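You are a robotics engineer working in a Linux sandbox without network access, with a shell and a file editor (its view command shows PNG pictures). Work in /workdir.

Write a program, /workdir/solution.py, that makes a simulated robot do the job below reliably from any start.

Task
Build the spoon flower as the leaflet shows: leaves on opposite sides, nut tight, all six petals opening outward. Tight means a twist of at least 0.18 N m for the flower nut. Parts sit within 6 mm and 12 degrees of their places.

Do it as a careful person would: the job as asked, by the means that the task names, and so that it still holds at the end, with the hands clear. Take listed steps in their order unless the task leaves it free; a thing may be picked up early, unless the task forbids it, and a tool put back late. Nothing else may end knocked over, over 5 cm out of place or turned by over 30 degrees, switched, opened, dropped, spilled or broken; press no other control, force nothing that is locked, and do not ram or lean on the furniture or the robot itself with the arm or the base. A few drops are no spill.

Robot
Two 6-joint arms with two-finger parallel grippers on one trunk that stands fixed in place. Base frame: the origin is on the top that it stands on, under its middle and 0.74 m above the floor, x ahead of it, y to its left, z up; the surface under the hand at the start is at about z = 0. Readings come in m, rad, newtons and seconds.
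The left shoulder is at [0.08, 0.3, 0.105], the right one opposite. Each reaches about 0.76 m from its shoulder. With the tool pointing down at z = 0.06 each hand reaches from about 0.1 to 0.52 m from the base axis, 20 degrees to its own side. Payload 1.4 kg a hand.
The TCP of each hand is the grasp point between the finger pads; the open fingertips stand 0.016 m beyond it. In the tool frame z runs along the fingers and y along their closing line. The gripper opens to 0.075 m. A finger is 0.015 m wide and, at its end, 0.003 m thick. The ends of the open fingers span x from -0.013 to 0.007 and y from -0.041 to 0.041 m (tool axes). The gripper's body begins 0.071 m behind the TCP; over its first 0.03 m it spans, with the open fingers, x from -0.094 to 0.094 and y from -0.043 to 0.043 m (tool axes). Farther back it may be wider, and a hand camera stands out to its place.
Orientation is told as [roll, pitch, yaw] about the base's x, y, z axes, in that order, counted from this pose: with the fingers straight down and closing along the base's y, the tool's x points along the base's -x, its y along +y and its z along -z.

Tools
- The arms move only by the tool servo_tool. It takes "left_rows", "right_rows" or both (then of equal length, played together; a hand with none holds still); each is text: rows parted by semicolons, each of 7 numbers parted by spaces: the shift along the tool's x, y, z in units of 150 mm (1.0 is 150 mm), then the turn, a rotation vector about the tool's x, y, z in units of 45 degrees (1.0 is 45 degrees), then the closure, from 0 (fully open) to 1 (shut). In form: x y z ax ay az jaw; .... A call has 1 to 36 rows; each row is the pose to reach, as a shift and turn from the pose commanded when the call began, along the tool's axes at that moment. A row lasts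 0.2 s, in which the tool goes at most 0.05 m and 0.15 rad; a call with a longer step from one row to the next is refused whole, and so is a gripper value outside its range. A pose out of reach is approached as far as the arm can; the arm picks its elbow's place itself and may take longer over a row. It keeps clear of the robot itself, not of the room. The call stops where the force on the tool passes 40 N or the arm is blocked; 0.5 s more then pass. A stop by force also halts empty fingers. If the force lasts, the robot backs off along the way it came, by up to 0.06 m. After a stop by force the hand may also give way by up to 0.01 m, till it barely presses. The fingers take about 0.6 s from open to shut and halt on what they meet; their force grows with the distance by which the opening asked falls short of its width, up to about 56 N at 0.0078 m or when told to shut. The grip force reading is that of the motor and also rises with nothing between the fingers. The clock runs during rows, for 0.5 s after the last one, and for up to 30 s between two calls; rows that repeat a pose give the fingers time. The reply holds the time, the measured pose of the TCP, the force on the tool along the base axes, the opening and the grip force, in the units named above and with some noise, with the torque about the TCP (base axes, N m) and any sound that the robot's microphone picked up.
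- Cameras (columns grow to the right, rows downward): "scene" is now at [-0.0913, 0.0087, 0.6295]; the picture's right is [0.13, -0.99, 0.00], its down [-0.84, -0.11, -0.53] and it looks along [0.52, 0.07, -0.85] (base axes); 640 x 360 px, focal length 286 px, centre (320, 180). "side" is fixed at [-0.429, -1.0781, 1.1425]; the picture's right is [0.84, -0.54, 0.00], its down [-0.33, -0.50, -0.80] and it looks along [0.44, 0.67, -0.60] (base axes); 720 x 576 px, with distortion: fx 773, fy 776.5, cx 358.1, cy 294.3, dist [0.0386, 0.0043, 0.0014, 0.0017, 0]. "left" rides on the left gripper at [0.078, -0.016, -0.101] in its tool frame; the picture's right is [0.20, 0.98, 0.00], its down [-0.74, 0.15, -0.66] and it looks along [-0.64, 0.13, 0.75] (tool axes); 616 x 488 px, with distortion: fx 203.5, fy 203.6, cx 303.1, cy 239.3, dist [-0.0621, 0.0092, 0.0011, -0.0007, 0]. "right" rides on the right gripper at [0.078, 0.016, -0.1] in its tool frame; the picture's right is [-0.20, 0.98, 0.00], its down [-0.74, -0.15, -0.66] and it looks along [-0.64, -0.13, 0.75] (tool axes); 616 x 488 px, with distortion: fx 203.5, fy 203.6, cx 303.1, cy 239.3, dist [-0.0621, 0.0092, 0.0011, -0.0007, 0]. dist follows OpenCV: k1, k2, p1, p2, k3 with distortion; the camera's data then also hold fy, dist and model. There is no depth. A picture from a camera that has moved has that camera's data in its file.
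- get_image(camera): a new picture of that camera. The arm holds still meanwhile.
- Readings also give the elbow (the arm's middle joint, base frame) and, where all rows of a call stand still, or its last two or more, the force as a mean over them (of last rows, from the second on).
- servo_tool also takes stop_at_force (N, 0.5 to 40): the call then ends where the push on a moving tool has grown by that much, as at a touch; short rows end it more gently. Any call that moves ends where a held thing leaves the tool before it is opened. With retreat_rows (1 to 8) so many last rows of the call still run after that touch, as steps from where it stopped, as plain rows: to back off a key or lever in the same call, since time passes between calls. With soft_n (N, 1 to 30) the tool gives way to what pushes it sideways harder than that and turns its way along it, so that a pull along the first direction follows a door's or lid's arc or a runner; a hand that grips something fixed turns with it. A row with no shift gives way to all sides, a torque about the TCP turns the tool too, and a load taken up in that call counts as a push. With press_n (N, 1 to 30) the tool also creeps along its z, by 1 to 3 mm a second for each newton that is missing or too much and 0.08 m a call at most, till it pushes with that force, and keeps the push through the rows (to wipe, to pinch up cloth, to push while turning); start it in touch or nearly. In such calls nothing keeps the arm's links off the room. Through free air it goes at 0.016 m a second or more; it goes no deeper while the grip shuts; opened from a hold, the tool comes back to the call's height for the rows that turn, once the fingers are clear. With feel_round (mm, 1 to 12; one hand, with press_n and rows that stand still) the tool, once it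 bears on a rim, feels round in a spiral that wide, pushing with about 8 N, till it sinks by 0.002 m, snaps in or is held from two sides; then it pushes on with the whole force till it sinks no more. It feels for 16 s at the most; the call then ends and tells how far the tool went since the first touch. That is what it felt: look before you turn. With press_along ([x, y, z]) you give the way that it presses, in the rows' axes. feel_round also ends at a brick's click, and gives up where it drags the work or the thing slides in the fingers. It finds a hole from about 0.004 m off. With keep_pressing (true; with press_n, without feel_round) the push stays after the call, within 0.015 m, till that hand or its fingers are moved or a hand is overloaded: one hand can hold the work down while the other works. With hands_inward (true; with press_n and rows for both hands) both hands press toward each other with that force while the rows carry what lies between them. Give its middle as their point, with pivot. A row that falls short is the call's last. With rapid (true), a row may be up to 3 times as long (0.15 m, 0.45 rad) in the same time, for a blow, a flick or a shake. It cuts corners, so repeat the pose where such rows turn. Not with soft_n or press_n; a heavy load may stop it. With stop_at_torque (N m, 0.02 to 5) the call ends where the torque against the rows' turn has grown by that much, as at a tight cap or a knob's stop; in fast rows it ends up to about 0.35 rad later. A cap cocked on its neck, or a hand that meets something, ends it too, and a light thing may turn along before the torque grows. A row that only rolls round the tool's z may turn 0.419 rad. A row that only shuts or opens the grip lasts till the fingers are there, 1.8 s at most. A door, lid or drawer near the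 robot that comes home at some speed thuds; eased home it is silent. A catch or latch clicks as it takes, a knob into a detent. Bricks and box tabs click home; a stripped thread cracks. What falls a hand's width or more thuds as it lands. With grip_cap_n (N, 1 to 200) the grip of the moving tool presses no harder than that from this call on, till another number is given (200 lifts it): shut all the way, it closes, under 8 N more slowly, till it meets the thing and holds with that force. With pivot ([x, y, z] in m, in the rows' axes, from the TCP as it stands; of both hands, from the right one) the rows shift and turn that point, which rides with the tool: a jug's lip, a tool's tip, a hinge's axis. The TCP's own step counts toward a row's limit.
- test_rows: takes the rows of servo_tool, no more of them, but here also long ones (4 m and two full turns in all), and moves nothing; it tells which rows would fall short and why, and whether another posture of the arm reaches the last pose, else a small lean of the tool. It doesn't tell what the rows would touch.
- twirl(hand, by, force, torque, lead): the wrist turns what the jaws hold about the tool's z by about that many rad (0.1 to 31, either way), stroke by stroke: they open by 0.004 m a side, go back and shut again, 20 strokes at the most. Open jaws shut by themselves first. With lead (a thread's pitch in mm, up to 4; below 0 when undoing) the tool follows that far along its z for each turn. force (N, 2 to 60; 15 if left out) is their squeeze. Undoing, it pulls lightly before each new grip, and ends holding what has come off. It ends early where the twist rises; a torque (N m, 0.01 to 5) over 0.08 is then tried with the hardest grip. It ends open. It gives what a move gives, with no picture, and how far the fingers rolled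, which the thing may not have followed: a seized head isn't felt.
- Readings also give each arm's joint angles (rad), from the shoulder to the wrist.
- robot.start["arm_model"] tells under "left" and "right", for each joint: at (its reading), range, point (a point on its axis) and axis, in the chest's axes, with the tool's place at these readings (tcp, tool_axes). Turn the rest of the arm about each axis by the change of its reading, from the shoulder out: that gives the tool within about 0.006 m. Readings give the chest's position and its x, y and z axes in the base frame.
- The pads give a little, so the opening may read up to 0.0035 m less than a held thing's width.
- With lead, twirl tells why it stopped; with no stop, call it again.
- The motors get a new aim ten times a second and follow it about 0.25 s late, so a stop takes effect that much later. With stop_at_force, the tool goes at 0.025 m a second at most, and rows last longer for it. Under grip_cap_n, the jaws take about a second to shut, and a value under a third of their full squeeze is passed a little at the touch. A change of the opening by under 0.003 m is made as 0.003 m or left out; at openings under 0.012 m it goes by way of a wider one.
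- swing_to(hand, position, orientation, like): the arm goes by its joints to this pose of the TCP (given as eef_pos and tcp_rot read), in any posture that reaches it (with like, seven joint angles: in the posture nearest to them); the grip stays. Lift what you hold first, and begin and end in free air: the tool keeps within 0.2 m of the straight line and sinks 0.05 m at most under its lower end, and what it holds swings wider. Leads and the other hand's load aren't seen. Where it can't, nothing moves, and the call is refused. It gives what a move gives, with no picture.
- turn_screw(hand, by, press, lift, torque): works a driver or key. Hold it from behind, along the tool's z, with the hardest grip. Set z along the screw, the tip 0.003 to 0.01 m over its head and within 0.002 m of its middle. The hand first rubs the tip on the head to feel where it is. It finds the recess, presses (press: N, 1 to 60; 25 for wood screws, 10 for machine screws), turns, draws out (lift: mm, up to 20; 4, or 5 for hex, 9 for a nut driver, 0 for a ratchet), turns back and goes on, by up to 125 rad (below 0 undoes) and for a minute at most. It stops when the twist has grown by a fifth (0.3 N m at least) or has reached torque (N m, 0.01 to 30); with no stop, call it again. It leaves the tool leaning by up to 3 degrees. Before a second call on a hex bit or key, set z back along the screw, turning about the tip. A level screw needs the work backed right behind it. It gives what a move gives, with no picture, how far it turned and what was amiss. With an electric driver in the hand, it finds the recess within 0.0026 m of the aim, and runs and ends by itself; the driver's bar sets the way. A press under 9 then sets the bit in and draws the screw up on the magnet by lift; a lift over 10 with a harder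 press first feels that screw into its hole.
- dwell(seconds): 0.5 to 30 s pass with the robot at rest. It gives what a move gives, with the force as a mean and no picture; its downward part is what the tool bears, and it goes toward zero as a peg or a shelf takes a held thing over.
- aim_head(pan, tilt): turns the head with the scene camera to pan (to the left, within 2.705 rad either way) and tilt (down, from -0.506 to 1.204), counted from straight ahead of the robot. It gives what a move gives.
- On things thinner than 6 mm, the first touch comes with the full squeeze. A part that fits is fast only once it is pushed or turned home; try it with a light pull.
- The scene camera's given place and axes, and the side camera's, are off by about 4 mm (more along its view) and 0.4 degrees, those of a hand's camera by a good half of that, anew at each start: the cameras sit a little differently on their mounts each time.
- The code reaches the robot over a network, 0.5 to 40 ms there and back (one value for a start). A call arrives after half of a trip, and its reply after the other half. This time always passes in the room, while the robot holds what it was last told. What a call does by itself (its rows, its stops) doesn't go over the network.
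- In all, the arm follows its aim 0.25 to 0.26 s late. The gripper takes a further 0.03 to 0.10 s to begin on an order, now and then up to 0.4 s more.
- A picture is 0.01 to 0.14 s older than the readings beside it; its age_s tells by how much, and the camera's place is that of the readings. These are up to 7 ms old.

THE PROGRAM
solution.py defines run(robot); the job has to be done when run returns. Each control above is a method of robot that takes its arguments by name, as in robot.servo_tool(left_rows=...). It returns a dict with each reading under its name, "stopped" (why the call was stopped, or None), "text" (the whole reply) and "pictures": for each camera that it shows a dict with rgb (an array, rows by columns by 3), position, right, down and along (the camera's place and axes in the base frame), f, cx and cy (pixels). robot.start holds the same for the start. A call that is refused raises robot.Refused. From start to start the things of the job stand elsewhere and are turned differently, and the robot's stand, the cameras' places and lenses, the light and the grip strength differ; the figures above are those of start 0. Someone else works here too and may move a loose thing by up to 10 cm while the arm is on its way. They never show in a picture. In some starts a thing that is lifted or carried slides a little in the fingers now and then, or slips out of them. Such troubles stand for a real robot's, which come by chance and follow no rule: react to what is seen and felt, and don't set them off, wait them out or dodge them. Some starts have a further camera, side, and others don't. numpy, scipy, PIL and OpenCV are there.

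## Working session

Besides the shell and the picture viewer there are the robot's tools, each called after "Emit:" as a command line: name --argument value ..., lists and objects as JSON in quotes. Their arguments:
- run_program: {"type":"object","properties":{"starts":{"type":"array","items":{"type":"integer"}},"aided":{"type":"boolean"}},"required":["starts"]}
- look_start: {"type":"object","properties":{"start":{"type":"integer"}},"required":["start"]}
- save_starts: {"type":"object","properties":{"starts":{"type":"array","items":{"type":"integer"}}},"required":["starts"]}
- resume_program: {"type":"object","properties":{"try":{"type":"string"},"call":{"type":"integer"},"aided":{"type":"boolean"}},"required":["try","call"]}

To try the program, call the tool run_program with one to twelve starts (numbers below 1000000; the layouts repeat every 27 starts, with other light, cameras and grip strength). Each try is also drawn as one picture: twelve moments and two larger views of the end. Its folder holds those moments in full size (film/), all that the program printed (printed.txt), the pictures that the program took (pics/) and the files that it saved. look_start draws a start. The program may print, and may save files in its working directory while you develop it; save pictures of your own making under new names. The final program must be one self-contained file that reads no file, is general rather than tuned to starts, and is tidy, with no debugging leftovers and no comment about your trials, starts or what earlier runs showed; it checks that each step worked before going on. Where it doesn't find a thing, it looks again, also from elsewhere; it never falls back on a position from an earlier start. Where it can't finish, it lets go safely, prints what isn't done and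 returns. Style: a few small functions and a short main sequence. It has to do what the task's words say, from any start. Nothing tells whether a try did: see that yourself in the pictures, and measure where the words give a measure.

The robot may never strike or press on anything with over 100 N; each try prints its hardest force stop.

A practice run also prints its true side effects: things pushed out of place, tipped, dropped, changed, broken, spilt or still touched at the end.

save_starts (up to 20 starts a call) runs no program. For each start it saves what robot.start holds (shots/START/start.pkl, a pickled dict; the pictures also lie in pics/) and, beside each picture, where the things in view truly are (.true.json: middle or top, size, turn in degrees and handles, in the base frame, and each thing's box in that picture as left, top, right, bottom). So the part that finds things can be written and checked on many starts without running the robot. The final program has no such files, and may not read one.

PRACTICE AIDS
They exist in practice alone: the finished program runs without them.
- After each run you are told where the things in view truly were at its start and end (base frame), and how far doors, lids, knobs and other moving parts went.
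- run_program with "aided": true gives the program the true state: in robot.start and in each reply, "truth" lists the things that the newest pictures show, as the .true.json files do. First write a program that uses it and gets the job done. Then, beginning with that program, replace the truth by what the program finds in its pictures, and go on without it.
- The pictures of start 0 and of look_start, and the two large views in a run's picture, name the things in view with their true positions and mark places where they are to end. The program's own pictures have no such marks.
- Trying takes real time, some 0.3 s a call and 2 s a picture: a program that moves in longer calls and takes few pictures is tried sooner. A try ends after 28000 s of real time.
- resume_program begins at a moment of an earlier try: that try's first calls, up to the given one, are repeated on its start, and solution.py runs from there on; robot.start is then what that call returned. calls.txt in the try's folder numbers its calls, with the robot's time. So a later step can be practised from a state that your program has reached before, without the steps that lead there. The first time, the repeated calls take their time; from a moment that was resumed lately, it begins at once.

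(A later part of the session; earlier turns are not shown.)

Emit:
run_program --starts '[81,82,83,86,88,92,106,95,101]' --aided true

```text
start 81: the program ran to its end; ended at 2322 s after 908 calls; force stops 0; side effects: none; picture: runs/057_start81/film.png
truly, at the start (base frame, m): stem sleeve middle [0.497, -0.215, 0.018], turned -169.0 degrees; stem sleeve middle [0.552, -0.175, 0.018], turned -29.0 degrees; stem sleeve middle [0.102, -0.057, 0.018], turned 176.0 degrees; spoon leaf middle [0.283, -0.175, 0.02], turned 62.0 degrees; spoon leaf middle [0.145, 0.128, 0.012], turned 118.0 degrees; petal holder middle [0.159, 0.003, 0.009], turned 32.0 degrees; centre disc middle [0.242, 0.113, 0.004], turned 105.0 degrees; spoon petal middle [0.285, 0.16, 0.007], turned -47.0 degrees; spoon petal middle [0.583, 0.395, 0.003], turned 104.0 degrees; spoon petal middle [0.459, 0.385, 0.003], turned -178.0 degrees; spoon petal middle [0.406, 0.206, 0.011], turned 72.0 degrees; spoon petal middle [0.152, 0.245, 0.003], turned -154.0 degrees; spoon petal middle [0.309, 0.367, 0.003], turned 9.0 degrees; flower nut middle [0.484, 0.087, 0.013], turned 99.0 degrees; spool nut middle [0.38, -0.4, 0.098], turned -90.0 degrees; petal board middle [0.379, 0.256, 0.012], turned -83.0 degrees
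truly, at the end (base frame, m): stem sleeve middle [0.359, 0.095, 0.134], turned 25.0 degrees; stem sleeve middle [0.359, 0.096, 0.086], turned 9.0 degrees; stem sleeve middle [0.36, 0.094, 0.038], turned -120.0 degrees; spoon leaf middle [0.36, 0.134, 0.127], turned 90.0 degrees; spoon leaf middle [0.36, 0.056, 0.079], turned -90.0 degrees; petal holder middle [0.36, 0.095, 0.161], turned 90.0 degrees; centre disc middle [0.361, 0.095, 0.174], turned 14.0 degrees; spoon petal middle [0.285, 0.16, 0.007], turned -47.0 degrees; spoon petal middle [0.583, 0.395, 0.003], turned 104.0 degrees; spoon petal middle [0.459, 0.385, 0.003], turned -178.0 degrees; spoon petal middle [0.406, 0.206, 0.011], turned 72.0 degrees; spoon petal middle [0.152, 0.245, 0.003], turned -154.0 degrees; spoon petal middle [0.309, 0.367, 0.003], turned 9.0 degrees; spool nut middle [0.38, -0.4, 0.098], turned -90.0 degrees; roller guard middle [0.368, -0.53, 0.106], turned -90.0 degrees; wire spool middle [0.38, -0.4, 0.068], turned -90.0 degrees
Trouble: the nut is not in the left hand as it should be.
Trouble: the pictures of the stand and the boards do not agree.
Trouble: the pictures of the stand and the boards do not agree.
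Trouble: the pictures of the stand and the boards do not agree.
dev stop

start 82: the program ran to its end; ended at 3323 s after 1302 calls; force stops 0; side effects: none; picture: runs/057_start82/film.png
truly, at the start (base frame, m): stem sleeve middle [0.334, 0.009, 0.018], turned -8.0 degrees; stem sleeve middle [0.257, 0.33, 0.018], turned -46.0 degrees; stem sleeve middle [0.244, 0.379, 0.018], turned 150.0 degrees; spoon leaf middle [0.294, 0.113, 0.026], turned -179.0 degrees; spoon leaf middle [0.184, 0.204, 0.012], turned 96.0 degrees; petal holder middle [0.482, 0.002, 0.009], turned 86.0 degrees; centre disc middle [0.13, 0.052, 0.004], turned 177.0 degrees; spoon petal middle [0.401, 0.487, 0.013], turned 44.0 degrees; spoon petal middle [0.493, 0.481, 0.011], turned 122.0 degrees; spoon petal middle [0.174, 0.569, 0.003], turned 161.0 degrees; spoon petal middle [0.409, 0.567, 0.011], turned -66.0 degrees; spoon petal middle [0.482, 0.332, 0.003], turned 60.0 degrees; spoon petal middle [0.468, 0.604, 0.0], turned -64.0 degrees; flower nut middle [0.18, 0.379, 0.013], turned 11.0 degrees; roller guard middle [0.368, -0.33, 0.106], turned -90.0 degrees; shaft nut middle [0.368, -0.33, 0.082], turned -90.0 degrees
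truly, at the end (base frame, m): stem sleeve middle [0.36, 0.295, 0.134], turned -11.0 degrees; stem sleeve middle [0.359, 0.295, 0.086], turned -87.0 degrees; stem sleeve middle [0.36, 0.295, 0.038], turned -163.0 degrees; spoon leaf middle [0.393, 0.274, 0.079], turned -33.0 degrees; spoon leaf middle [0.328, 0.317, 0.127], turned 145.0 degrees; petal holder middle [0.36, 0.295, 0.161], turned 81.0 degrees; centre disc middle [0.36, 0.295, 0.174], turned -7.0 degrees; spoon petal middle [0.394, 0.267, 0.193], turned -39.0 degrees; spoon petal middle [0.493, 0.481, 0.011], turned 122.0 degrees; spoon petal middle [0.174, 0.569, 0.003], turned 161.0 degrees; spoon petal middle [0.111, -0.134, 0.003], turned 96.0 degrees; spoon petal middle [0.365, 0.338, 0.193], turned 81.0 degrees; spoon petal middle [0.468, 0.604, 0.0], turned -64.0 degrees; flower nut middle [0.36, 0.295, 0.191], turned -135.0 degrees; guard nut middle [0.368, -0.378, 0.108], turned -90.0 degrees; roller guard middle [0.368, -0.33, 0.106], turned -90.0 degrees
Trouble: the petal is not in the left hand as it should be.
Trouble: the pictures of the stand and the boards do not agree.
Trouble: the pictures of the stand and the boards do not agree.
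Trouble: the pictures of the stand and the boards do not agree.
dev stop

start 83: the program ran to its end; ended at 4861 s after 1818 calls; force stops 0; side effects: none; picture: runs/057_start83/film.png
truly, at the start (base frame, m): stem sleeve middle [0.263, 0.263, 0.018], turned -123.0 degrees; stem sleeve middle [0.5, 0.005, 0.008], turned 63.0 degrees; stem sleeve middle [0.209, 0.01, 0.018], turned -18.0 degrees; spoon leaf middle [0.416, 0.004, 0.014], turned -65.0 degrees; spoon leaf middle [0.374, 0.14, 0.028], turned 46.0 degrees; petal holder middle [0.585, -0.001, 0.009], turned -58.0 degrees; centre disc middle [0.459, 0.269, 0.004], turned -127.0 degrees; spoon petal middle [0.204, 0.441, 0.003], turned -2.0 degrees; spoon petal middle [0.182, 0.355, 0.003], turned 180.0 degrees; spoon petal middle [0.496, 0.365, 0.008], turned -34.0 degrees; spoon petal middle [0.107, 0.435, 0.003], turned -131.0 degrees; spoon petal middle [0.346, 0.38, 0.018], turned -73.0 degrees; spoon petal middle [0.176, 0.149, 0.003], turned -144.0 degrees; flower nut middle [0.047, 0.114, 0.013], turned -120.0 degrees; roller guard middle [0.368, -0.33, 0.106], turned -90.0 degrees; shaft nut middle [0.368, -0.33, 0.082], turned -90.0 degrees
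truly, at the end (base frame, m): stem sleeve middle [0.359, 0.295, 0.038], turned -55.0 degrees; stem sleeve middle [0.36, 0.295, 0.134], turned -109.0 degrees; stem sleeve middle [0.36, 0.295, 0.086], turned 41.0 degrees; spoon leaf middle [0.36, 0.257, 0.079], turned -90.0 degrees; spoon leaf middle [0.361, 0.334, 0.127], turned 88.0 degrees; petal holder middle [0.36, 0.295, 0.161], turned -35.0 degrees; centre disc middle [0.359, 0.295, 0.174], turned 105.0 degrees; spoon petal middle [0.396, 0.27, 0.193], turned -35.0 degrees; spoon petal middle [0.182, 0.355, 0.003], turned 180.0 degrees; spoon petal middle [0.496, 0.365, 0.008], turned -34.0 degrees; spoon petal middle [0.356, 0.251, 0.193], turned -95.0 degrees; spoon petal middle [0.363, 0.339, 0.193], turned 85.0 degrees; spoon petal middle [0.32, 0.276, 0.193], turned -155.0 degrees; flower nut middle [0.36, 0.295, 0.191], turned -72.0 degrees; flower stand middle [0.36, 0.295, 0.095], turned -90.0 degrees; petal board middle [0.388, 0.472, 0.012], turned -94.0 degrees
Trouble: the petal is no longer where it was.
Trouble: there is no petal that can be taken.
Trouble: there is no petal that can be taken.
Trouble: there is no petal that can be taken.
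dev stop

start 86: the program ran to its end; ended at 5068 s after 1906 calls; force stops 0; side effects: none; picture: runs/057_start86/film.png
truly, at the start (base frame, m): stem sleeve middle [0.391, 0.005, 0.018], turned 129.0 degrees; stem sleeve middle [0.465, -0.168, 0.028], turned -35.0 degrees; stem sleeve middle [0.45, -0.246, 0.018], turned -89.0 degrees; spoon leaf middle [0.032, -0.143, 0.012], turned -78.0 degrees; spoon leaf middle [0.224, -0.27, 0.012], turned -177.0 degrees; petal holder middle [0.132, 0.017, 0.009], turned 83.0 degrees; centre disc middle [0.175, -0.134, 0.01], turned -61.0 degrees; spoon petal middle [0.365, 0.153, 0.011], turned 43.0 degrees; spoon petal middle [0.28, 0.209, 0.013], turned 133.0 degrees; spoon petal middle [0.103, 0.108, 0.003], turned 72.0 degrees; spoon petal middle [0.441, 0.085, 0.003], turned 89.0 degrees; spoon petal middle [0.26, 0.276, 0.013], turned -137.0 degrees; spoon petal middle [0.045, 0.196, 0.049], turned -175.0 degrees; flower nut middle [0.454, 0.031, 0.013], turned 98.0 degrees; petal board middle [0.335, 0.232, 0.012], turned -91.0 degrees; spool nut middle [0.33, -0.45, 0.098], turned -90.0 degrees
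truly, at the end (base frame, m): stem sleeve middle [0.31, 0.045, 0.038], turned -161.0 degrees; stem sleeve middle [0.309, 0.046, 0.086], turned 12.0 degrees; stem sleeve middle [0.309, 0.045, 0.134], turned 16.0 degrees; spoon leaf middle [0.306, 0.007, 0.079], turned -96.0 degrees; spoon leaf middle [0.31, 0.084, 0.127], turned 89.0 degrees; petal holder middle [0.31, 0.045, 0.161], turned 88.0 degrees; centre disc middle [0.309, 0.045, 0.174], turned 91.0 degrees; spoon petal middle [0.309, 0.001, 0.193], turned -92.0 degrees; spoon petal middle [0.311, 0.089, 0.193], turned 88.0 degrees; spoon petal middle [0.347, 0.021, 0.193], turned -32.0 degrees; spoon petal middle [0.348, 0.066, 0.193], turned 28.0 degrees; spoon petal middle [0.273, 0.068, 0.193], turned 148.0 degrees; spoon petal middle [0.045, 0.196, 0.049], turned -175.0 degrees; flower nut middle [0.31, 0.045, 0.191], turned 118.0 degrees; petal board middle [0.335, 0.232, 0.012], turned -91.0 degrees; flower stand middle [0.31, 0.045, 0.095], turned -90.0 degrees
Trouble: the left arm fell short.
Trouble: the petal cannot be mounted as the hand holds it.
Trouble: the pictures of the stand and the boards do not agree.
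Trouble: the right arm fell short.
dev stop

start 88: the program ran to its end; ended at 5126 s after 1971 calls; force stops 2, the hardest at 51 N; side effects: none; picture: runs/057_start88/film.png
truly, at the start (base frame, m): stem sleeve middle [0.378, 0.211, 0.008], turned 179.0 degrees; stem sleeve middle [0.495, 0.447, 0.018], turned -164.0 degrees; stem sleeve middle [0.548, 0.184, 0.018], turned 163.0 degrees; spoon leaf middle [0.297, 0.256, 0.026], turned 178.0 degrees; spoon leaf middle [0.165, 0.253, 0.012], turned 97.0 degrees; petal holder middle [0.208, 0.138, 0.009], turned -39.0 degrees; centre disc middle [0.221, 0.373, 0.009], turned 60.0 degrees; spoon petal middle [0.257, 0.589, 0.007], turned -90.0 degrees; spoon petal middle [0.152, 0.703, 0.003], turned 157.0 degrees; spoon petal middle [0.206, 0.464, 0.003], turned 23.0 degrees; spoon petal middle [0.412, 0.646, 0.013], turned -94.0 degrees; spoon petal middle [0.464, 0.491, 0.003], turned -171.0 degrees; spoon petal middle [0.144, 0.56, 0.003], turned 58.0 degrees; flower nut middle [0.159, 0.771, 0.013], turned -138.0 degrees; stem parts board middle [0.375, 0.315, 0.011], turned -90.0 degrees; guard nut middle [0.368, -0.178, 0.108], turned -90.0 degrees
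truly, at the end (base frame, m): stem sleeve middle [0.362, 0.496, 0.134], turned -131.0 degrees; stem sleeve middle [0.361, 0.496, 0.038], turned -149.0 degrees; stem sleeve middle [0.361, 0.496, 0.086], turned -109.0 degrees; spoon leaf middle [0.36, 0.457, 0.079], turned -92.0 degrees; spoon leaf middle [0.365, 0.534, 0.127], turned 85.0 degrees; petal holder middle [0.361, 0.496, 0.161], turned 143.0 degrees; centre disc middle [0.362, 0.495, 0.174], turned -56.0 degrees; spoon petal middle [0.396, 0.469, 0.193], turned -37.0 degrees; spoon petal middle [0.321, 0.477, 0.186], turned -157.0 degrees; spoon petal middle [0.206, 0.464, 0.003], turned 23.0 degrees; spoon petal middle [0.412, 0.646, 0.013], turned -94.0 degrees; spoon petal middle [0.464, 0.491, 0.003], turned -171.0 degrees; spoon petal middle [0.37, 0.539, 0.193], turned 83.0 degrees; flower nut middle [0.361, 0.496, 0.191], turned 162.0 degrees; flower stand middle [0.361, 0.496, 0.095], turned -92.0 degrees; petal board middle [0.37, 0.68, 0.012], turned -90.0 degrees
Trouble: the left arm stopped in row 11 (left hand): the held thing left the tool; the commanded pose is now the measured one.
Trouble: the right arm stopped in row 5 (right hand): the force on the tool passed its limit at 40 N (the readings are from after the stop); the commanded pose is now the measured one.
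Trouble: the right arm stopped in row 6 (right hand): the force on the tool passed its limit at 51 N (the readings are from after the stop); the commanded pose is now the measured one.
Trouble: the petal is not in its place.
dev stop

start 92: the program ran to its end; ended at 4578 s after 1671 calls; force stops 0; side effects: none; picture: runs/057_start92/film.png
truly, at the start (base frame, m): stem sleeve middle [0.228, 0.373, 0.018], turned 68.0 degrees; stem sleeve middle [0.42, 0.196, 0.028], turned 146.0 degrees; stem sleeve middle [0.191, 0.32, 0.018], turned -87.0 degrees; spoon leaf middle [0.184, 0.078, 0.012], turned -23.0 degrees; spoon leaf middle [0.144, 0.386, 0.012], turned -140.0 degrees; petal holder middle [0.376, 0.059, 0.009], turned 80.0 degrees; centre disc middle [0.272, 0.454, 0.004], turned 75.0 degrees; spoon petal middle [0.274, 0.671, 0.003], turned 170.0 degrees; spoon petal middle [0.606, 0.649, 0.003], turned -70.0 degrees; spoon petal middle [0.078, 0.584, 0.003], turned -164.0 degrees; spoon petal middle [0.358, 0.525, 0.015], turned -44.0 degrees; spoon petal middle [0.484, 0.371, 0.003], turned 1.0 degrees; spoon petal middle [0.454, 0.572, 0.013], turned -44.0 degrees; flower nut middle [0.125, 0.508, 0.013], turned 95.0 degrees; guard nut middle [0.368, -0.278, 0.108], turned -90.0 degrees; roller guard middle [0.368, -0.23, 0.106], turned -90.0 degrees
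truly, at the end (base frame, m): stem sleeve middle [0.359, 0.395, 0.086], turned 134.0 degrees; stem sleeve middle [0.36, 0.395, 0.038], turned -163.0 degrees; stem sleeve middle [0.36, 0.395, 0.134], turned -30.0 degrees; spoon leaf middle [0.393, 0.375, 0.079], turned -31.0 degrees; spoon leaf middle [0.327, 0.416, 0.127], turned 147.0 degrees; petal holder middle [0.36, 0.395, 0.161], turned -155.0 degrees; centre disc middle [0.36, 0.395, 0.174], turned -111.0 degrees; spoon petal middle [0.274, 0.671, 0.003], turned 170.0 degrees; spoon petal middle [0.606, 0.649, 0.003], turned -70.0 degrees; spoon petal middle [0.078, 0.584, 0.003], turned -164.0 degrees; spoon petal middle [0.372, 0.313, 0.007], turned 151.0 degrees; spoon petal middle [0.484, 0.371, 0.003], turned 1.0 degrees; spoon petal middle [0.454, 0.572, 0.013], turned -44.0 degrees; flower nut middle [0.36, 0.395, 0.191], turned -28.0 degrees; guard nut middle [0.368, -0.278, 0.108], turned -90.0 degrees; roller guard middle [0.368, -0.23, 0.106], turned -90.0 degrees
Trouble: the left arm stopped in row 10 (left hand): the held thing left the tool; the commanded pose is now the measured one.
Trouble: the left arm stopped in row 7 (left hand): the held thing left the tool; the commanded pose is now the measured one.
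Trouble: the petal is not in its place.
Trouble: the pictures of the stand and the boards do not agree.
dev stop

start 106: the program ran to its end; ended at 3778 s after 1463 calls; force stops 0; side effects: none; picture: runs/057_start106/film.png
truly, at the start (base frame, m): stem sleeve middle [0.086, 0.112, 0.018], turned 22.0 degrees; stem sleeve middle [0.141, 0.072, 0.018], turned -142.0 degrees; stem sleeve middle [0.304, -0.023, 0.028], turned 31.0 degrees; spoon leaf middle [0.197, 0.145, 0.012], turned 96.0 degrees; spoon leaf middle [0.434, -0.151, 0.022], turned 9.0 degrees; petal holder middle [0.315, -0.252, 0.009], turned -32.0 degrees; centre disc middle [0.519, -0.215, 0.004], turned -156.0 degrees; spoon petal middle [0.496, 0.159, 0.003], turned -26.0 degrees; spoon petal middle [0.246, 0.361, 0.007], turned 100.0 degrees; spoon petal middle [0.519, 0.287, 0.004], turned 118.0 degrees; spoon petal middle [0.389, 0.23, 0.011], turned 91.0 degrees; spoon petal middle [0.431, 0.383, 0.003], turned 166.0 degrees; spoon petal middle [0.452, 0.284, 0.013], turned -15.0 degrees; flower nut middle [0.462, 0.095, 0.013], turned -166.0 degrees; spool nut middle [0.38, -0.4, 0.098], turned -90.0 degrees; petal board middle [0.37, 0.28, 0.012], turned -90.0 degrees
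truly, at the end (base frame, m): stem sleeve middle [0.359, 0.096, 0.086], turned 14.0 degrees; stem sleeve middle [0.359, 0.095, 0.038], turned -156.0 degrees; stem sleeve middle [0.359, 0.096, 0.134], turned -30.0 degrees; spoon leaf middle [0.36, 0.134, 0.127], turned 90.0 degrees; spoon leaf middle [0.359, 0.057, 0.079], turned -90.0 degrees; petal holder middle [0.36, 0.096, 0.161], turned 30.0 degrees; centre disc middle [0.52, -0.213, 0.004], turned -155.0 degrees; spoon petal middle [0.486, 0.166, 0.003], turned -26.0 degrees; spoon petal middle [0.361, 0.14, 0.193], turned 90.0 degrees; spoon petal middle [0.519, 0.287, 0.004], turned 118.0 degrees; spoon petal middle [0.389, 0.23, 0.011], turned 91.0 degrees; spoon petal middle [0.431, 0.383, 0.003], turned 166.0 degrees; spoon petal middle [0.397, 0.073, 0.193], turned -30.0 degrees; flower nut middle [0.36, 0.095, 0.191], turned -101.0 degrees; spool nut middle [0.38, -0.4, 0.098], turned -90.0 degrees; roller guard middle [0.368, -0.53, 0.106], turned -90.0 degrees
Trouble: the right arm stopped in row 6 (right hand): the held thing left the tool; the commanded pose is now the measured one.
Trouble: the left arm stopped in row 9 (left hand): the held thing left the tool; the commanded pose is now the measured one.
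Trouble: the pictures of the stand and the boards do not agree.
Trouble: the pictures of the stand and the boards do not agree.
dev stop

start 95: the program ran to its end; ended at 5584 s after 2045 calls; force stops 0; side effects: none; picture: runs/057_start95/film.png
truly, at the start (base frame, m): stem sleeve middle [0.286, -0.26, 0.028], turned 20.0 degrees; stem sleeve middle [0.326, -0.141, 0.028], turned -36.0 degrees; stem sleeve middle [0.474, 0.001, 0.018], turned -144.0 degrees; spoon leaf middle [0.257, -0.048, 0.012], turned 176.0 degrees; spoon leaf middle [0.449, -0.235, 0.022], turned -166.0 degrees; petal holder middle [0.213, -0.238, 0.017], turned 152.0 degrees; centre disc middle [0.267, 0.048, 0.004], turned -95.0 degrees; spoon petal middle [0.192, 0.024, 0.003], turned -177.0 degrees; spoon petal middle [0.156, 0.139, 0.003], turned 38.0 degrees; spoon petal middle [0.388, 0.244, 0.014], turned 80.0 degrees; spoon petal middle [0.499, 0.248, 0.01], turned 179.0 degrees; spoon petal middle [0.462, 0.085, 0.003], turned 17.0 degrees; spoon petal middle [0.26, 0.107, 0.003], turned 92.0 degrees; flower nut middle [0.145, 0.09, 0.013], turned -46.0 degrees; petal board middle [0.325, 0.248, 0.012], turned -96.0 degrees; spool nut middle [0.38, -0.45, 0.098], turned -90.0 degrees
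truly, at the end (base frame, m): stem sleeve middle [0.359, 0.045, 0.038], turned 52.0 degrees; stem sleeve middle [0.36, 0.046, 0.086], turned -96.0 degrees; spoon leaf middle [0.36, 0.006, 0.079], turned -90.0 degrees; spoon leaf middle [0.36, 0.084, 0.127], turned 89.0 degrees; petal holder middle [0.359, 0.045, 0.161], turned -152.0 degrees; centre disc middle [0.36, 0.045, 0.174], turned -49.0 degrees; spoon petal middle [0.321, 0.025, 0.193], turned -152.0 degrees; spoon petal middle [0.397, 0.022, 0.193], turned -32.0 degrees; spoon petal middle [0.388, 0.244, 0.014], turned 80.0 degrees; spoon petal middle [0.322, 0.069, 0.193], turned 148.0 degrees; spoon petal middle [0.136, -0.125, 0.003], turned 170.0 degrees; spoon petal middle [0.361, 0.089, 0.193], turned 88.0 degrees; flower nut middle [0.36, 0.045, 0.191], turned -111.0 degrees; spool nut middle [0.38, -0.45, 0.098], turned -90.0 degrees; wire spool middle [0.38, -0.45, 0.068], turned -90.0 degrees; roller guard middle [0.368, -0.58, 0.106], turned -90.0 degrees
Trouble: the right arm stopped in row 8 (right hand): the held thing left the tool; the commanded pose is now the measured one.
Trouble: the pictures of the stand and the boards do not agree.
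Trouble: the petal is not in the left hand as it should be.
Trouble: the pictures of the stand and the boards do not agree.
dev stop

start 101: the program ran to its end; ended at 4921 s after 1952 calls; force stops 0; side effects: none; picture: runs/057_start101/film.png
truly, at the start (base frame, m): stem sleeve middle [0.444, 0.243, 0.018], turned 134.0 degrees; stem sleeve middle [0.187, 0.019, 0.018], turned -127.0 degrees; stem sleeve middle [0.18, 0.188, 0.018], turned -121.0 degrees; spoon leaf middle [0.369, 0.056, 0.023], turned -166.0 degrees; spoon leaf middle [0.106, -0.077, 0.012], turned -106.0 degrees; petal holder middle [0.473, 0.14, 0.009], turned -83.0 degrees; centre disc middle [0.438, -0.02, 0.014], turned -147.0 degrees; spoon petal middle [0.31, 0.481, 0.003], turned 18.0 degrees; spoon petal middle [0.205, 0.394, 0.003], turned -72.0 degrees; spoon petal middle [0.416, 0.462, 0.01], turned -67.0 degrees; spoon petal middle [0.346, 0.359, 0.013], turned 123.0 degrees; spoon petal middle [0.248, 0.196, 0.003], turned 177.0 degrees; spoon petal middle [0.226, 0.481, 0.003], turned 19.0 degrees; flower nut middle [0.154, 0.365, 0.013], turned -101.0 degrees; spool nut middle [0.38, -0.3, 0.098], turned -90.0 degrees; wire spool middle [0.38, -0.3, 0.068], turned -90.0 degrees
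truly, at the end (base frame, m): stem sleeve middle [0.36, 0.195, 0.134], turned -175.0 degrees; stem sleeve middle [0.36, 0.195, 0.038], turned -64.0 degrees; stem sleeve middle [0.359, 0.195, 0.086], turned -29.0 degrees; spoon leaf middle [0.363, 0.234, 0.127], turned 85.0 degrees; spoon leaf middle [0.358, 0.157, 0.079], turned -93.0 degrees; petal holder middle [0.36, 0.195, 0.161], turned 22.0 degrees; centre disc middle [0.36, 0.195, 0.174], turned 170.0 degrees; spoon petal middle [0.325, 0.222, 0.193], turned 142.0 degrees; spoon petal middle [0.364, 0.239, 0.193], turned 82.0 degrees; spoon petal middle [0.4, 0.211, 0.193], turned 22.0 degrees; spoon petal middle [0.354, 0.152, 0.193], turned -98.0 degrees; spoon petal middle [0.394, 0.168, 0.193], turned -38.0 degrees; spoon petal middle [0.319, 0.179, 0.193], turned -158.0 degrees; flower nut middle [0.36, 0.195, 0.191], turned 78.0 degrees; guard nut middle [0.368, -0.478, 0.108], turned -90.0 degrees; roller guard middle [0.368, -0.43, 0.106], turned -90.0 degrees
Trouble: the nut is no longer where it was.
The flower is built.
```

```bash
cd /workdir; for s in 81 82 83 86; do echo "=== $s"; grep -E "FAILED|STOP|SURVEY|MISSING|END|False|Trace" -B1 runs/057_start$s/log.txt | grep -v "^--" | cut -c1-250; done
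```

```text
=== 81
  637 c145 v47    closer 43l0.10 44l0.10 45r0.11 46l0.11 27
  684 c145 v47 SURVEY stand [357.8   94.63   0.11] yaw -91 ho59/1/0 pe74/1/0 pe68/0/0 pe68/1/0 pe66/1/0 pe65/0/0 pe64/1/-0 le80/1/0 le76/1/-0 sl78/0/0 sl76/1/0 sl71/1/0 di80/1/0 nu85/0/0 679
 1460 c683 v117   take left nut [481.95  86.14  13.1 ] tilt 30 rel 30 merit 12.0
 1471 c699 v118 FAILED in close_on the nut is not in the left hand as it should be ['close_on', 'check_hold'] [87 87] []
 1529 c768 v141    tour 23 55
 1544 c768 v141 FAILED in find_fixtures the pictures of the stand and the boards do not agree ['find_fixtures'] [] []
 1602 c837 v164    tour 23 52
 1620 c837 v164 FAILED in find_fixtures the pictures of the stand and the boards do not agree ['find_fixtures'] [] []
 1681 c908 v187    tour 23 56
 1704 c908 v187 FAILED in find_fixtures the pictures of the stand and the boards do not agree ['find_fixtures'] [] []
 1704 c908 v187 END [0, 1, 2, 3, 4, 5, 6] False cpu 238 MB 420
=== 82
  611 c153 v49    closer 45l0.10 46r0.11 47l0.11 48l0.10 27
  666 c153 v49 SURVEY stand [357.8  295.14   0.01] yaw -92 ho51/1/0 pe76/1/0 pe68/1/1 pe68/1/0 pe65/2/0 pe59/2/1 pe54/1/1 le82/1/0 le79/1/-0 sl85/1/0 sl83/1/0 sl71/1/0 di78/1/0 nu80/1/0 660
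 1470 c679 v140 TIGHTEN
 1728 c810 v140 STOP servo_tool stopped in row 8 (left hand): the torque grew by the amount asked; the commanded pose is now the measured one {'left_contact_force': [-0.7, -0.7, 0.1], 'left_wrist_torque': [0.15, -0.01, -0.17], 'left_finger_force': 17
 2002 c1065 v187   take left petal [406.78 568.2   10.27] tilt 31 rel 25 merit 5.9
 2014 c1081 v188 FAILED in close_on the petal is not in the left hand as it should be ['close_on', 'check_hold'] [57 55] []
 2078 c1161 v211    tour 23 50
 2093 c1161 v211 FAILED in find_fixtures the pictures of the stand and the boards do not agree ['find_fixtures'] [] []
 2154 c1228 v234    tour 23 56
 2175 c1228 v234 FAILED in find_fixtures the pictures of the stand and the boards do not agree ['find_fixtures'] [] []
 2237 c1302 v257    tour 23 58
 2268 c1302 v257 FAILED in find_fixtures the pictures of the stand and the boards do not agree ['find_fixtures'] [] []
 2268 c1302 v257 END [0, 1, 2, 3, 4, 5, 6, 7, 8, 9] True cpu 270 MB 434
=== 83
  546 c134 v43    closer 39l0.10 40l0.11 41l0.10 42l0.11 24
  606 c134 v43 SURVEY stand [357.81 294.67   0.17] yaw -91 ho63/1/0 pe71/1/1 pe70/0/0 pe69/0/0 pe69/0/0 pe69/1/0 pe62/0/-0 le82/0/-0 le80/1/0 sl79/0/0 sl79/1/0 sl77/1/-1 di76/1/0 nu81/1/0 599
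 1054 c419 v95   enter [-22.98  -2.17  94.29  79.19 -53.84 -78.61]
 1068 c426 v96 STOP servo_tool None {'left_contact_force': [0.4, -0.7, -0.1], 'left_wrist_torque': [-0.06, 0.04, 0.02], 'left_finger_force': 34.8, 'right_contact_force': [0.3, 0.7, 2.4], 'right_wrist_torque': [-0.06, 0.11, -0.06], 'right_finger_force
 1068 c427 v96    measure [65 74] off [-0.26  0.15  8.84  0.1   0.08 -0.08] hold [-0.3 -0.5  0.2  0.   0.   0. ] true-seen [ 0.43  0.62 -0.35] yaw 89.0/89 tilt 2/0.1
 1069 c428 v96 STOP servo_tool None {'left_contact_force': [-1.1, 0.8, -1.3], 'left_wrist_torque': [-0.01, -0.07, -0.02], 'left_finger_force': 34.6, 'left hand out of reach, approached as far as the arm can': 'row 1 (row 1: the arm would meet the oth
 1070 c429 v96 FAILED in enter the left arm fell short ['enter', 'settle', 'wiggle', '_shook', 'send'] [] []
 1531 c765 v151 TIGHTEN
 1773 c898 v151 STOP servo_tool stopped in row 9 (left hand): the torque grew by the amount asked; the commanded pose is now the measured one {'left_contact_force': [-0.2, 0.7, 1.1], 'left_wrist_torque': [0.04, 0.04, -0.13], 'left_finger_force': 16.8
 2022 c1115 v191   take left petal [344.18 379.68  17.54] tilt 13 rel 66 merit 6.0
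 2028 c1122 v192 FAILED in close_on the petal is no longer where it was ['close_on'] [12 14] []
 2219 c1264 v232    closer 228l0.13 229l0.13 230r0.13 231l0.13 20
 2246 c1264 v232 SURVEY stand [357.81 294.67   0.17] yaw -91 pe70/1/1 pe69/1/0 pe68/1/0 pe63/0/-0 214
 2264 c1277 v236    closer 234l0.13 235l0.13 6
 2267 c1277 v236   confirm 10 False [25 19 22 25 22 23 26 24]  true-seen [-40.61 -58.38  14.59] yaw -155.0/85 tilt 1/0.0
 2547 c1519 v275 MOUNT 12 petal
 2547 c1519 v275 FAILED in fetch there is no petal that can be taken ['fetch'] [] []
 2743 c1652 v315    closer 311l0.12 312l0.14 313r0.15 314r0.13 24
 2764 c1652 v315 SURVEY stand [357.81 294.67   0.17] yaw -91 pe69/1/0 pe59/0/-0 215
 2793 c1666 v319    closer 317l0.14 318l0.13 13
 2798 c1666 v319   confirm 12 False [21 22 20 22 22 20 22 21]  true-seen [-34.64  24.44   5.59] yaw 85.0/25 tilt 1/0.0
 2798 c1666 v319 MOUNT 12 petal
 2799 c1666 v319 FAILED in fetch there is no petal that can be taken ['fetch'] [] []
 3044 c1806 v359    closer 355l0.13 356l0.13 357r0.13 358l0.15 27
 3071 c1806 v359 SURVEY stand [357.81 294.67   0.17] yaw -91 pe70/0/0 pe61/0/-0 270
 3094 c1818 v363    closer 361l0.13 362l0.12 8
 3098 c1818 v363   confirm 12 False [29 29 28 31 32 25 30 27]  true-seen [-34.64  24.44   5.59] yaw 85.0/25 tilt 1/0.0
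 3099 c1818 v363 MOUNT 12 petal
 3099 c1818 v363 FAILED in fetch there is no petal that can be taken ['fetch'] [] []
 3099 c1818 v363 END [0, 1, 2, 3, 4, 5, 6, 7, 8, 9, 10, 11] True cpu 475 MB 435
=== 86
  581 c136 v43    closer 39r0.10 40r0.11 41l0.11 42l0.11 31
  635 c136 v43 SURVEY stand [308.04  45.36   0.14] yaw -91 ho62/1/0 pe75/1/0 pe74/1/1 pe73/1/0 pe71/1/-0 pe68/1/0 pe65/1/-0 le80/1/-0 le79/1/-0 sl79/1/0 sl79/1/0 sl76/1/0 di78/1/-2 nu83/0/0 628
  847 c253 v55   take left leaf [  29.08 -142.5    12.22] tilt 20 rel 35 merit 5.4
  863 c265 v56 STOP servo_tool None {'left_contact_force': [0.6, -3.5, 0.8], 'left_wrist_torque': [0.02, 0.0, 0.0], 'left_finger_force': 0.1, 'left hand out of reach, approached as far as the arm can': "row 4 (row 4: the arm would meet the robot's bo
  863 c266 v56 FAILED in close_on the left arm fell short ['close_on', '_ghook', 'glide', 'wiggle', '_shook', 'send'] [76 76] []
 1172 c384 v96    closer 92r0.10 93r0.10 94l0.11 95l0.11 31
 1192 c384 v96 SURVEY stand [308.07  45.19   0.09] yaw -90 ho62/1/0 pe78/1/0 pe73/1/0 pe66/1/0 pe66/1/0 pe65/1/0 pe65/2/0 le79/1/-0 le77/1/-0 sl81/1/0 sl80/1/0 di82/1/-3 nu88/0/0 323
 1221 c404 v100    closer 98l0.13 99l0.12 11
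 1223 c404 v100   confirm 1 False [20 16 20 18 18 19 20 20]  true-seen [ -86.07 -276.39  -67.56] yaw -177.0/-90 tilt 20/0.0
 1856 c926 v178 TIGHTEN
 2103 c1064 v178 STOP servo_tool stopped in row 11 (left hand): the torque grew by the amount asked; the commanded pose is now the measured one {'left_contact_force': [-0.5, -0.3, 0.1], 'left_wrist_torque': [0.11, -0.07, -0.2], 'left_finger_force': 1
 2470 c1356 v230   inspect [68 68 67 68 46 66 66 68 67] hold [-1.4  0.1  4.6 -6.5 -1.4  1.4] true-seen [-0.4  -0.63  0.74] yaw -164.0/-164 tilt 70/70.3 19
 2470 c1356 v230 FAILED in bring the petal cannot be mounted as the hand holds it ['bring'] [] []
 2540 c1433 v253    tour 23 50
 2560 c1433 v253 FAILED in find_fixtures the pictures of the stand and the boards do not agree ['find_fixtures'] [] []
 2769 c1548 v291    closer 287r0.13 288l0.14 289r0.13 290r0.13 32
 2793 c1548 v291 SURVEY stand [308.07  45.19   0.09] yaw -90 pe77/1/0 pe68/2/-1 pe68/2/0 pe62/1/0 229
 2831 c1566 v295    closer 293l0.13 294r0.13 20
 2836 c1566 v295   confirm 10 False [23 22 24 21 24 22 23 23]  true-seen [71.07 -2.26  8.59] yaw 30.0/148 tilt 1/0.0
 3388 c1894 v359   take right petal [ 43.04 197.69  48.43] tilt 21 rel 25 merit 1.9
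 3399 c1905 v360 STOP servo_tool None {'left_contact_force': [-0.7, -0.5, -2.2], 'left_wrist_torque': [-0.03, 0.06, 0.01], 'left_finger_force': 0.0, 'right_contact_force': [1.1, 0.9, 0.9], 'right_wrist_torque': [-0.04, 0.03, 0.06], 'right_finger_forc
 3400 c1906 v360 FAILED in close_on the right arm fell short ['close_on', '_ghook', 'glide', 'wiggle', '_shook', 'send'] [56 58] []
 3400 c1906 v360 END [0, 1, 2, 3, 4, 5, 6, 7, 8, 9, 10, 11, 12] True cpu 492 MB 428
```

```bash
cd /workdir && for s in 88 92 106 95 101; do echo "=== $s"; grep -E "FAILED|STOP|SURVEY|MISSING|END|False|Trace" -B1 runs/057_start$s/log.txt | grep -v "^--" | cut -c1-230; done
```

```text
=== 88
  551 c131 v43    closer 39l0.10 40l0.10 41l0.11 42l0.11 21
  610 c131 v43 SURVEY stand [358.58 494.62   0.2 ] yaw -90 ho55/1/0 pe74/0/0 pe71/1/0 pe70/1/0 pe66/1/0 pe65/0/0 pe63/1/0 le79/1/0 le75/1/-0 sl81/1/-0 sl78/1/0 sl78/0/0 di73/0/-2 nu83/1/0 604
 1172 c480 v89   put left [216.89  16.88   8.  ]
 1176 c482 v89 STOP servo_tool stopped in row 11 (left hand): the held thing left the tool; the commanded pose is now the measured one {'left_contact_force': [-0.6, 0.5, 0.9], 'left_wrist_torque': [-0.01, 0.0, 0.0], 'left_finger_f
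 1177 c483 v89 FAILED in put the left arm stopped in row 11 (left hand): the held thing left the tool; the commanded pose is now the measured one ['put', 'move', 'follow', 'travel', '_shook', 'send'] [] []
 1385 c593 v127    closer 123l0.10 124l0.11 125l0.10 126l0.10 18
 1401 c593 v127 SURVEY stand [358.58 494.62   0.2 ] yaw -90 ho62/1/0 pe75/0/0 pe72/0/1 pe71/1/0 pe69/1/0 pe69/1/0 pe63/0/0 sl81/1/-1 di74/1/1 nu85/1/0 222
 1415 c608 v131    closer 129l0.13 130l0.13 7
 1417 c608 v131   confirm 4 False [25 26 28 26 28 25 25 23]  true-seen [ -1.   -1.  -47.5] yaw -106.0/-90 tilt 1/0.0
 1690 c844 v176 TIGHTEN
 1924 c975 v176 STOP servo_tool stopped in row 6 (left hand): the torque grew by the amount asked; the commanded pose is now the measured one {'left_contact_force': [-1.5, -1.2, -1.1], 'left_wrist_torque': [0.03, 0.01, -0.13], 'le
 2056 c1112 v206    closed [56 61] gap 34.2 moved [ 0.54 -0.08  1.43  0.14  0.29 -0.05] miss [-0.65  0.   -0.08]
 2077 c1128 v209 STOP servo_tool stopped in row 5 (right hand): the force on the tool passed its limit at 40 N (the readings are from after the stop); the commanded pose is now the measured one {'left_contact_force': [-0.2, -0.4, 
 2077 c1129 v209 FAILED in inspect the right arm stopped in row 5 (right hand): the force on the tool passed its limit at 40 N (the readings are from after the stop); the commanded pose is now the measured one ['inspect', 'follow'
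 2293 c1263 v249    closer 245l0.13 246l0.16 247l0.15 248l0.13 12
 2307 c1263 v249 SURVEY stand [358.58 494.62   0.2 ] yaw -90 pe71/1/0 pe68/0/0 pe68/1/0 pe65/1/0 pe57/0/0 215
 2323 c1276 v253    closer 251l0.14 252l0.15 7
 2325 c1276 v253   confirm 9 False [29 28 28 26 28 28 28 30]  true-seen [ 30.44 -66.38   8.59] yaw -36.0/85 tilt 0/0.0
 2465 c1365 v265   take right petal [221.92  24.52   3.16] tilt 26 rel 84 merit 11.2
 2473 c1370 v265 STOP servo_tool stopped in row 6 (right hand): the force on the tool passed its limit at 51 N (the readings are from after the stop); the commanded pose is now the measured one {'left_contact_force': [0.3, -0.9, -
 2473 c1371 v265 FAILED in take the right arm stopped in row 6 (right hand): the force on the tool passed its limit at 51 N (the readings are from after the stop); the commanded pose is now the measured one ['take', 'move', 'follo
 2511 c1425 v285 STOP servo_tool None {'left_contact_force': [-2.4, 1.9, 2.8], 'left_wrist_torque': [-0.02, -0.06, -0.04], 'left_finger_force': 0.1, 'left hand out of reach, approached as far as the arm can': 'row 1 (row 1: joint 
 2663 c1504 v305    closer 301l0.13 302l0.13 303l0.14 304l0.13 19
 2680 c1504 v305 SURVEY stand [358.58 494.62   0.2 ] yaw -90 pe75/1/0 pe69/1/0 pe66/1/0 pe57/1/0 205
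 2703 c1519 v309    closer 307l0.13 308l0.13 9
 2706 c1519 v309   confirm 10 False [26 24 25 24 25 24 25 24]  true-seen [40.62 58.61 11.59] yaw 85.0/-155 tilt 1/0.0
 3655 c1971 v430    closer 428l0.13 429l0.13 10
 3658 c1971 v430   confirm 10 False [28 28 27 27 28 25 27 28]  true-seen [-1.38 -0.39 -9.41] yaw -157.0/-155 tilt 21/0.0
 3658 c1971 v430 FAILED in mount the petal is not in its place ['mount'] [] []
 3658 c1971 v430 END [0, 1, 2, 3, 4, 5, 6, 7, 8, 9] True cpu 512 MB 439
=== 92
  639 c139 v45    closer 41l0.10 42l0.10 43l0.11 44l0.11 23
  676 c139 v45 SURVEY stand [357.42 395.79   0.12] yaw -92 ho60/1/0 pe77/0/0 pe75/1/1 pe68/1/0 pe66/1/0 pe62/1/0 pe60/1/0 le81/1/-0 le77/1/-0 sl82/1/0 sl79/0/0 sl78/0/0 di78/1/0 nu80/1/0 670
 1064 c381 v76   put left [257.38  51.16   3.08]
 1067 c383 v76 STOP servo_tool stopped in row 10 (left hand): the held thing left the tool; the commanded pose is now the measured one {'left_contact_force': [0.3, -0.4, 2.0], 'left_wrist_torque': [0.0, 0.05, -0.02], 'left_finger_
 1068 c384 v76 FAILED in put the left arm stopped in row 10 (left hand): the held thing left the tool; the commanded pose is now the measured one ['put', 'move', 'follow', 'travel', '_shook', 'send'] [] []
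 1336 c513 v118    closer 114l0.10 115l0.11 116l0.12 117l0.11 19
 1357 c513 v118 SURVEY stand [357.42 395.79   0.12] yaw -32 ho61/1/0 pe76/0/0 pe74/1/1 pe65/1/0 pe63/1/0 pe63/1/0 pe62/1/0 le78/1/-0 sl80/0/0 di81/1/0 nu83/1/0 286
 1384 c532 v122    closer 120l0.14 121l0.13 7
 1386 c532 v122   confirm 3 False [19 20 21 20 20 19 20 19]  true-seen [ 66.87 -40.26 -49.56] yaw -30.0/148 tilt 3/0.0
 1634 c741 v156    closed [85 86] gap 28.6 moved [ 0.49 -0.51  0.52  0.1   0.03  0.66] miss [-0.01  0.    0.19]
 1636 c743 v156 STOP servo_tool stopped in row 7 (left hand): the held thing left the tool; the commanded pose is now the measured one {'left_contact_force': [0.3, -0.8, -2.2], 'left_wrist_torque': [-0.06, 0.0, -0.04], 'left_finge
 1637 c744 v156 FAILED in bring the left arm stopped in row 7 (left hand): the held thing left the tool; the commanded pose is now the measured one ['bring', 'move', 'follow', 'travel', '_shook', 'send'] [] []
 1828 c884 v200    closer 196l0.12 197l0.13 198l0.14 199l0.13 12
 1840 c884 v200 SURVEY stand [357.42 395.79   0.12] yaw -32 pe77/1/1 pe77/0/0 pe65/2/0 pe60/1/0 pe59/1/0 pe59/1/0 di78/1/0 nu83/1/0 202
 1854 c895 v204    closer 202l0.12 203l0.13 6
 1856 c895 v204   confirm 6 False [27 28 27 28 30 30 28 29]  true-seen [ -88.    59.  -170.5] yaw 75.0/-32 tilt 0/0.0
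 1958 c983 v222 TIGHTEN
 2192 c1116 v222 STOP servo_tool stopped in row 5 (left hand): the torque grew by the amount asked; the commanded pose is now the measured one {'left_contact_force': [-0.5, -0.5, 1.2], 'left_wrist_torque': [0.0, -0.08, -0.08], 'le
 2955 c1599 v335    closer 333l0.14 334l0.13 8
 2958 c1599 v335   confirm 8 False [27 24 24 25 25 25 25 23]  true-seen [-1.77 -0.58  6.59] yaw -154.0/-154 tilt 2/0.0
 2958 c1599 v335 FAILED in mount the petal is not in its place ['mount'] [] []
 3029 c1671 v358    tour 23 67
 3055 c1671 v358 FAILED in find_fixtures the pictures of the stand and the boards do not agree ['find_fixtures'] [] []
 3055 c1671 v358 END [0, 1, 2, 3, 4, 5, 6, 7] True cpu 470 MB 444
=== 106
  529 c155 v47    closer 43r0.10 44r0.11 45l0.10 46r0.11 32
  598 c155 v47 SURVEY stand [358.22  94.38   0.15] yaw -92 ho61/0/0 pe78/0/0 pe75/2/-1 pe70/1/-0 pe69/0/-0 pe62/1/0 pe53/1/-0 le80/0/-0 le80/1/-0 sl83/0/0 sl82/1/0 sl77/0/0 di70/1/0 nu85/0/0 593
 1483 c774 v132    closed [74 74] gap 28.5 moved [ 0.13 -0.32  0.35  0.08 -0.04 -2.08] miss [-0.49  0.    0.98]
 1484 c775 v132 STOP servo_tool stopped in row 6 (right hand): the held thing left the tool; the commanded pose is now the measured one {'left_contact_force': [-0.4, 0.7, -0.2], 'left_wrist_torque': [0.02, 0.04, 0.02], 'left_finge
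 1484 c776 v132 FAILED in take the right arm stopped in row 6 (right hand): the held thing left the tool; the commanded pose is now the measured one ['take', '_ghook', 'glide', 'wiggle', '_shook', 'send'] [] []
 1683 c903 v174    closer 170r0.13 171r0.14 172l0.14 173r0.13 15
 1700 c903 v174 SURVEY stand [358.22  94.38   0.15] yaw -92 pe73/0/0 pe71/0/0 pe66/1/0 pe65/1/0 pe64/1/-0 pe63/0/0 di78/1/0 nu68/1/0 213
 1765 c959 v187 TIGHTEN
 1977 c1084 v187 STOP servo_tool stopped in row 15 (left hand): the torque grew by the amount asked; the commanded pose is now the measured one {'left_contact_force': [3.2, -1.2, 3.5], 'left_wrist_torque': [0.03, -0.04, -0.22], 'l
 2265 c1322 v229    closed [72 72] gap 5.0 moved [-0.12  0.01 -0.17  0.25  0.15 -0.1 ] miss [-1.24  0.   -0.86]
 2266 c1323 v229 STOP servo_tool stopped in row 9 (left hand): the held thing left the tool; the commanded pose is now the measured one {'left_contact_force': [0.1, -0.7, -2.3], 'left_wrist_torque': [-0.03, -0.03, -0.03], 'left_fi
 2266 c1324 v229 FAILED in take the left arm stopped in row 9 (left hand): the held thing left the tool; the commanded pose is now the measured one ['take', '_ghook', 'glide', 'wiggle', '_shook', 'send'] [] []
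 2313 c1390 v252    tour 23 45
 2335 c1390 v252 FAILED in find_fixtures the pictures of the stand and the boards do not agree ['find_fixtures'] [] []
 2389 c1463 v275    tour 23 49
 2405 c1463 v275 FAILED in find_fixtures the pictures of the stand and the boards do not agree ['find_fixtures'] [] []
 2405 c1463 v275 END [0, 1, 2, 3, 4, 5, 6, 7, 8, 9] True cpu 326 MB 428
=== 95
 1457 c350 v103    closer 99r0.10 100l0.11 101r0.11 102r0.11 14
 1483 c350 v103 SURVEY stand [358.8   45.28   0.33] yaw -90 ho47/2/0 pe71/1/1 pe58/2/0 pe52/1/0 pe46/1/2 le73/0/-0 le67/1/-0 sl62/2/0 sl62/1/0 sl53/1/0 di47/1/0 nu66/1/0 pe45/1/0 1478
 1483 c350 v103 MISSING petal 1
 2264 c1080 v190 TIGHTEN
 2521 c1223 v190 STOP servo_tool stopped in row 6 (left hand): the torque grew by the amount asked; the commanded pose is now the measured one {'left_contact_force': [0.0, 1.3, 0.4], 'left_wrist_torque': [-0.01, -0.03, -0.09], 'le
 2697 c1385 v213    closed [63 65] gap 4.9 moved [-0.89  1.13 -1.01  0.83  0.05 -0.57] miss [-0.43  0.    0.13]
 2698 c1386 v213 STOP servo_tool stopped in row 8 (right hand): the held thing left the tool; the commanded pose is now the measured one {'left_contact_force': [0.3, -0.4, -0.5], 'left_wrist_torque': [-0.01, -0.05, -0.02], 'left_f
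 2698 c1387 v213 FAILED in take the right arm stopped in row 8 (right hand): the held thing left the tool; the commanded pose is now the measured one ['take', '_ghook', 'glide', 'wiggle', '_shook', 'send'] [] []
 2765 c1456 v236    tour 23 64
 2795 c1456 v236 FAILED in find_fixtures the pictures of the stand and the boards do not agree ['find_fixtures'] [] []
 3055 c1594 v276    closer 272r0.13 273l0.13 274r0.14 275l0.13 21
 3077 c1594 v276 SURVEY stand [358.8   45.28   0.33] yaw -90 pe76/1/1 pe67/1/0 pe67/2/2 pe65/1/0 pe60/1/0 275
 3101 c1608 v280    closer 278l0.14 279l0.13 10
 3104 c1608 v280   confirm 9 False [19 20 19 19 20 19 20 20]  true-seen [37.75 61.36  9.59] yaw 89.0/-152 tilt 1/0.0
 3665 c1946 v338   take left petal [461.1   84.62   2.95] tilt 36 rel 47 merit 3.5
 3683 c1962 v339 FAILED in close_on the petal is not in the left hand as it should be ['close_on', 'check_hold'] [65 65] []
 3774 c2045 v362    tour 23 68
 3796 c2045 v362 FAILED in find_fixtures the pictures of the stand and the boards do not agree ['find_fixtures'] [] []
 3796 c2045 v362 END [0, 1, 2, 3, 4, 5, 6, 7, 8, 9, 10, 11] True cpu 872 MB 595
=== 101
  600 c145 v43    closer 39r0.10 40l0.10 41l0.11 42r0.11 33
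  645 c145 v43 SURVEY stand [359.04 195.3    0.17] yaw -91 ho60/1/0 pe77/1/0 pe73/2/0 pe72/2/0 pe70/2/1 pe69/1/0 pe67/1/0 le79/1/-0 le75/0/0 sl82/0/0 sl77/0/0 sl76/1/0 di79/0/0 nu82/1/0 640
 1347 c608 v110   take left nut [153.18 366.36  12.71] tilt 30 rel 30 merit 8.0
 1353 c615 v111 FAILED in close_on the nut is no longer where it was ['close_on'] [4 4] []
 1525 c736 v149    closer 145l0.13 146l0.13 147l0.13 148r0.13 22
 1538 c736 v149 SURVEY stand [359.04 195.3    0.17] yaw -91 pe69/2/1 pe69/1/0 pe68/2/0 pe68/2/0 pe67/1/0 pe66/1/0 nu79/1/0 182
 1557 c751 v153    closer 151r0.13 152l0.14 9
 1559 c751 v153   confirm 7 False [27 27 28 27 29 25 29 27]  true-seen [-206.   170.  -185.5] yaw -101.0/-91 tilt 0/0.0
 1610 c793 v162 TIGHTEN
 1870 c926 v162 STOP servo_tool stopped in row 6 (left hand): the torque grew by the amount asked; the commanded pose is now the measured one {'left_contact_force': [0.1, -0.2, -0.2], 'left_wrist_torque': [0.03, 0.0, -0.11], 'left
 3128 c1949 v398   confirm 12 True [62 62 63 63 63 62 60 63] [-1.34  0.05  1.   -2.94  4.47 -3.26] true-seen [-0.06  1.55 -1.74] yaw 82.0/85 tilt 6/1.0
 3131 c1952 v398 END [0, 1, 2, 3, 4, 5, 6, 7, 8, 9, 10, 11, 12, 13] True cpu 363 MB 428
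```

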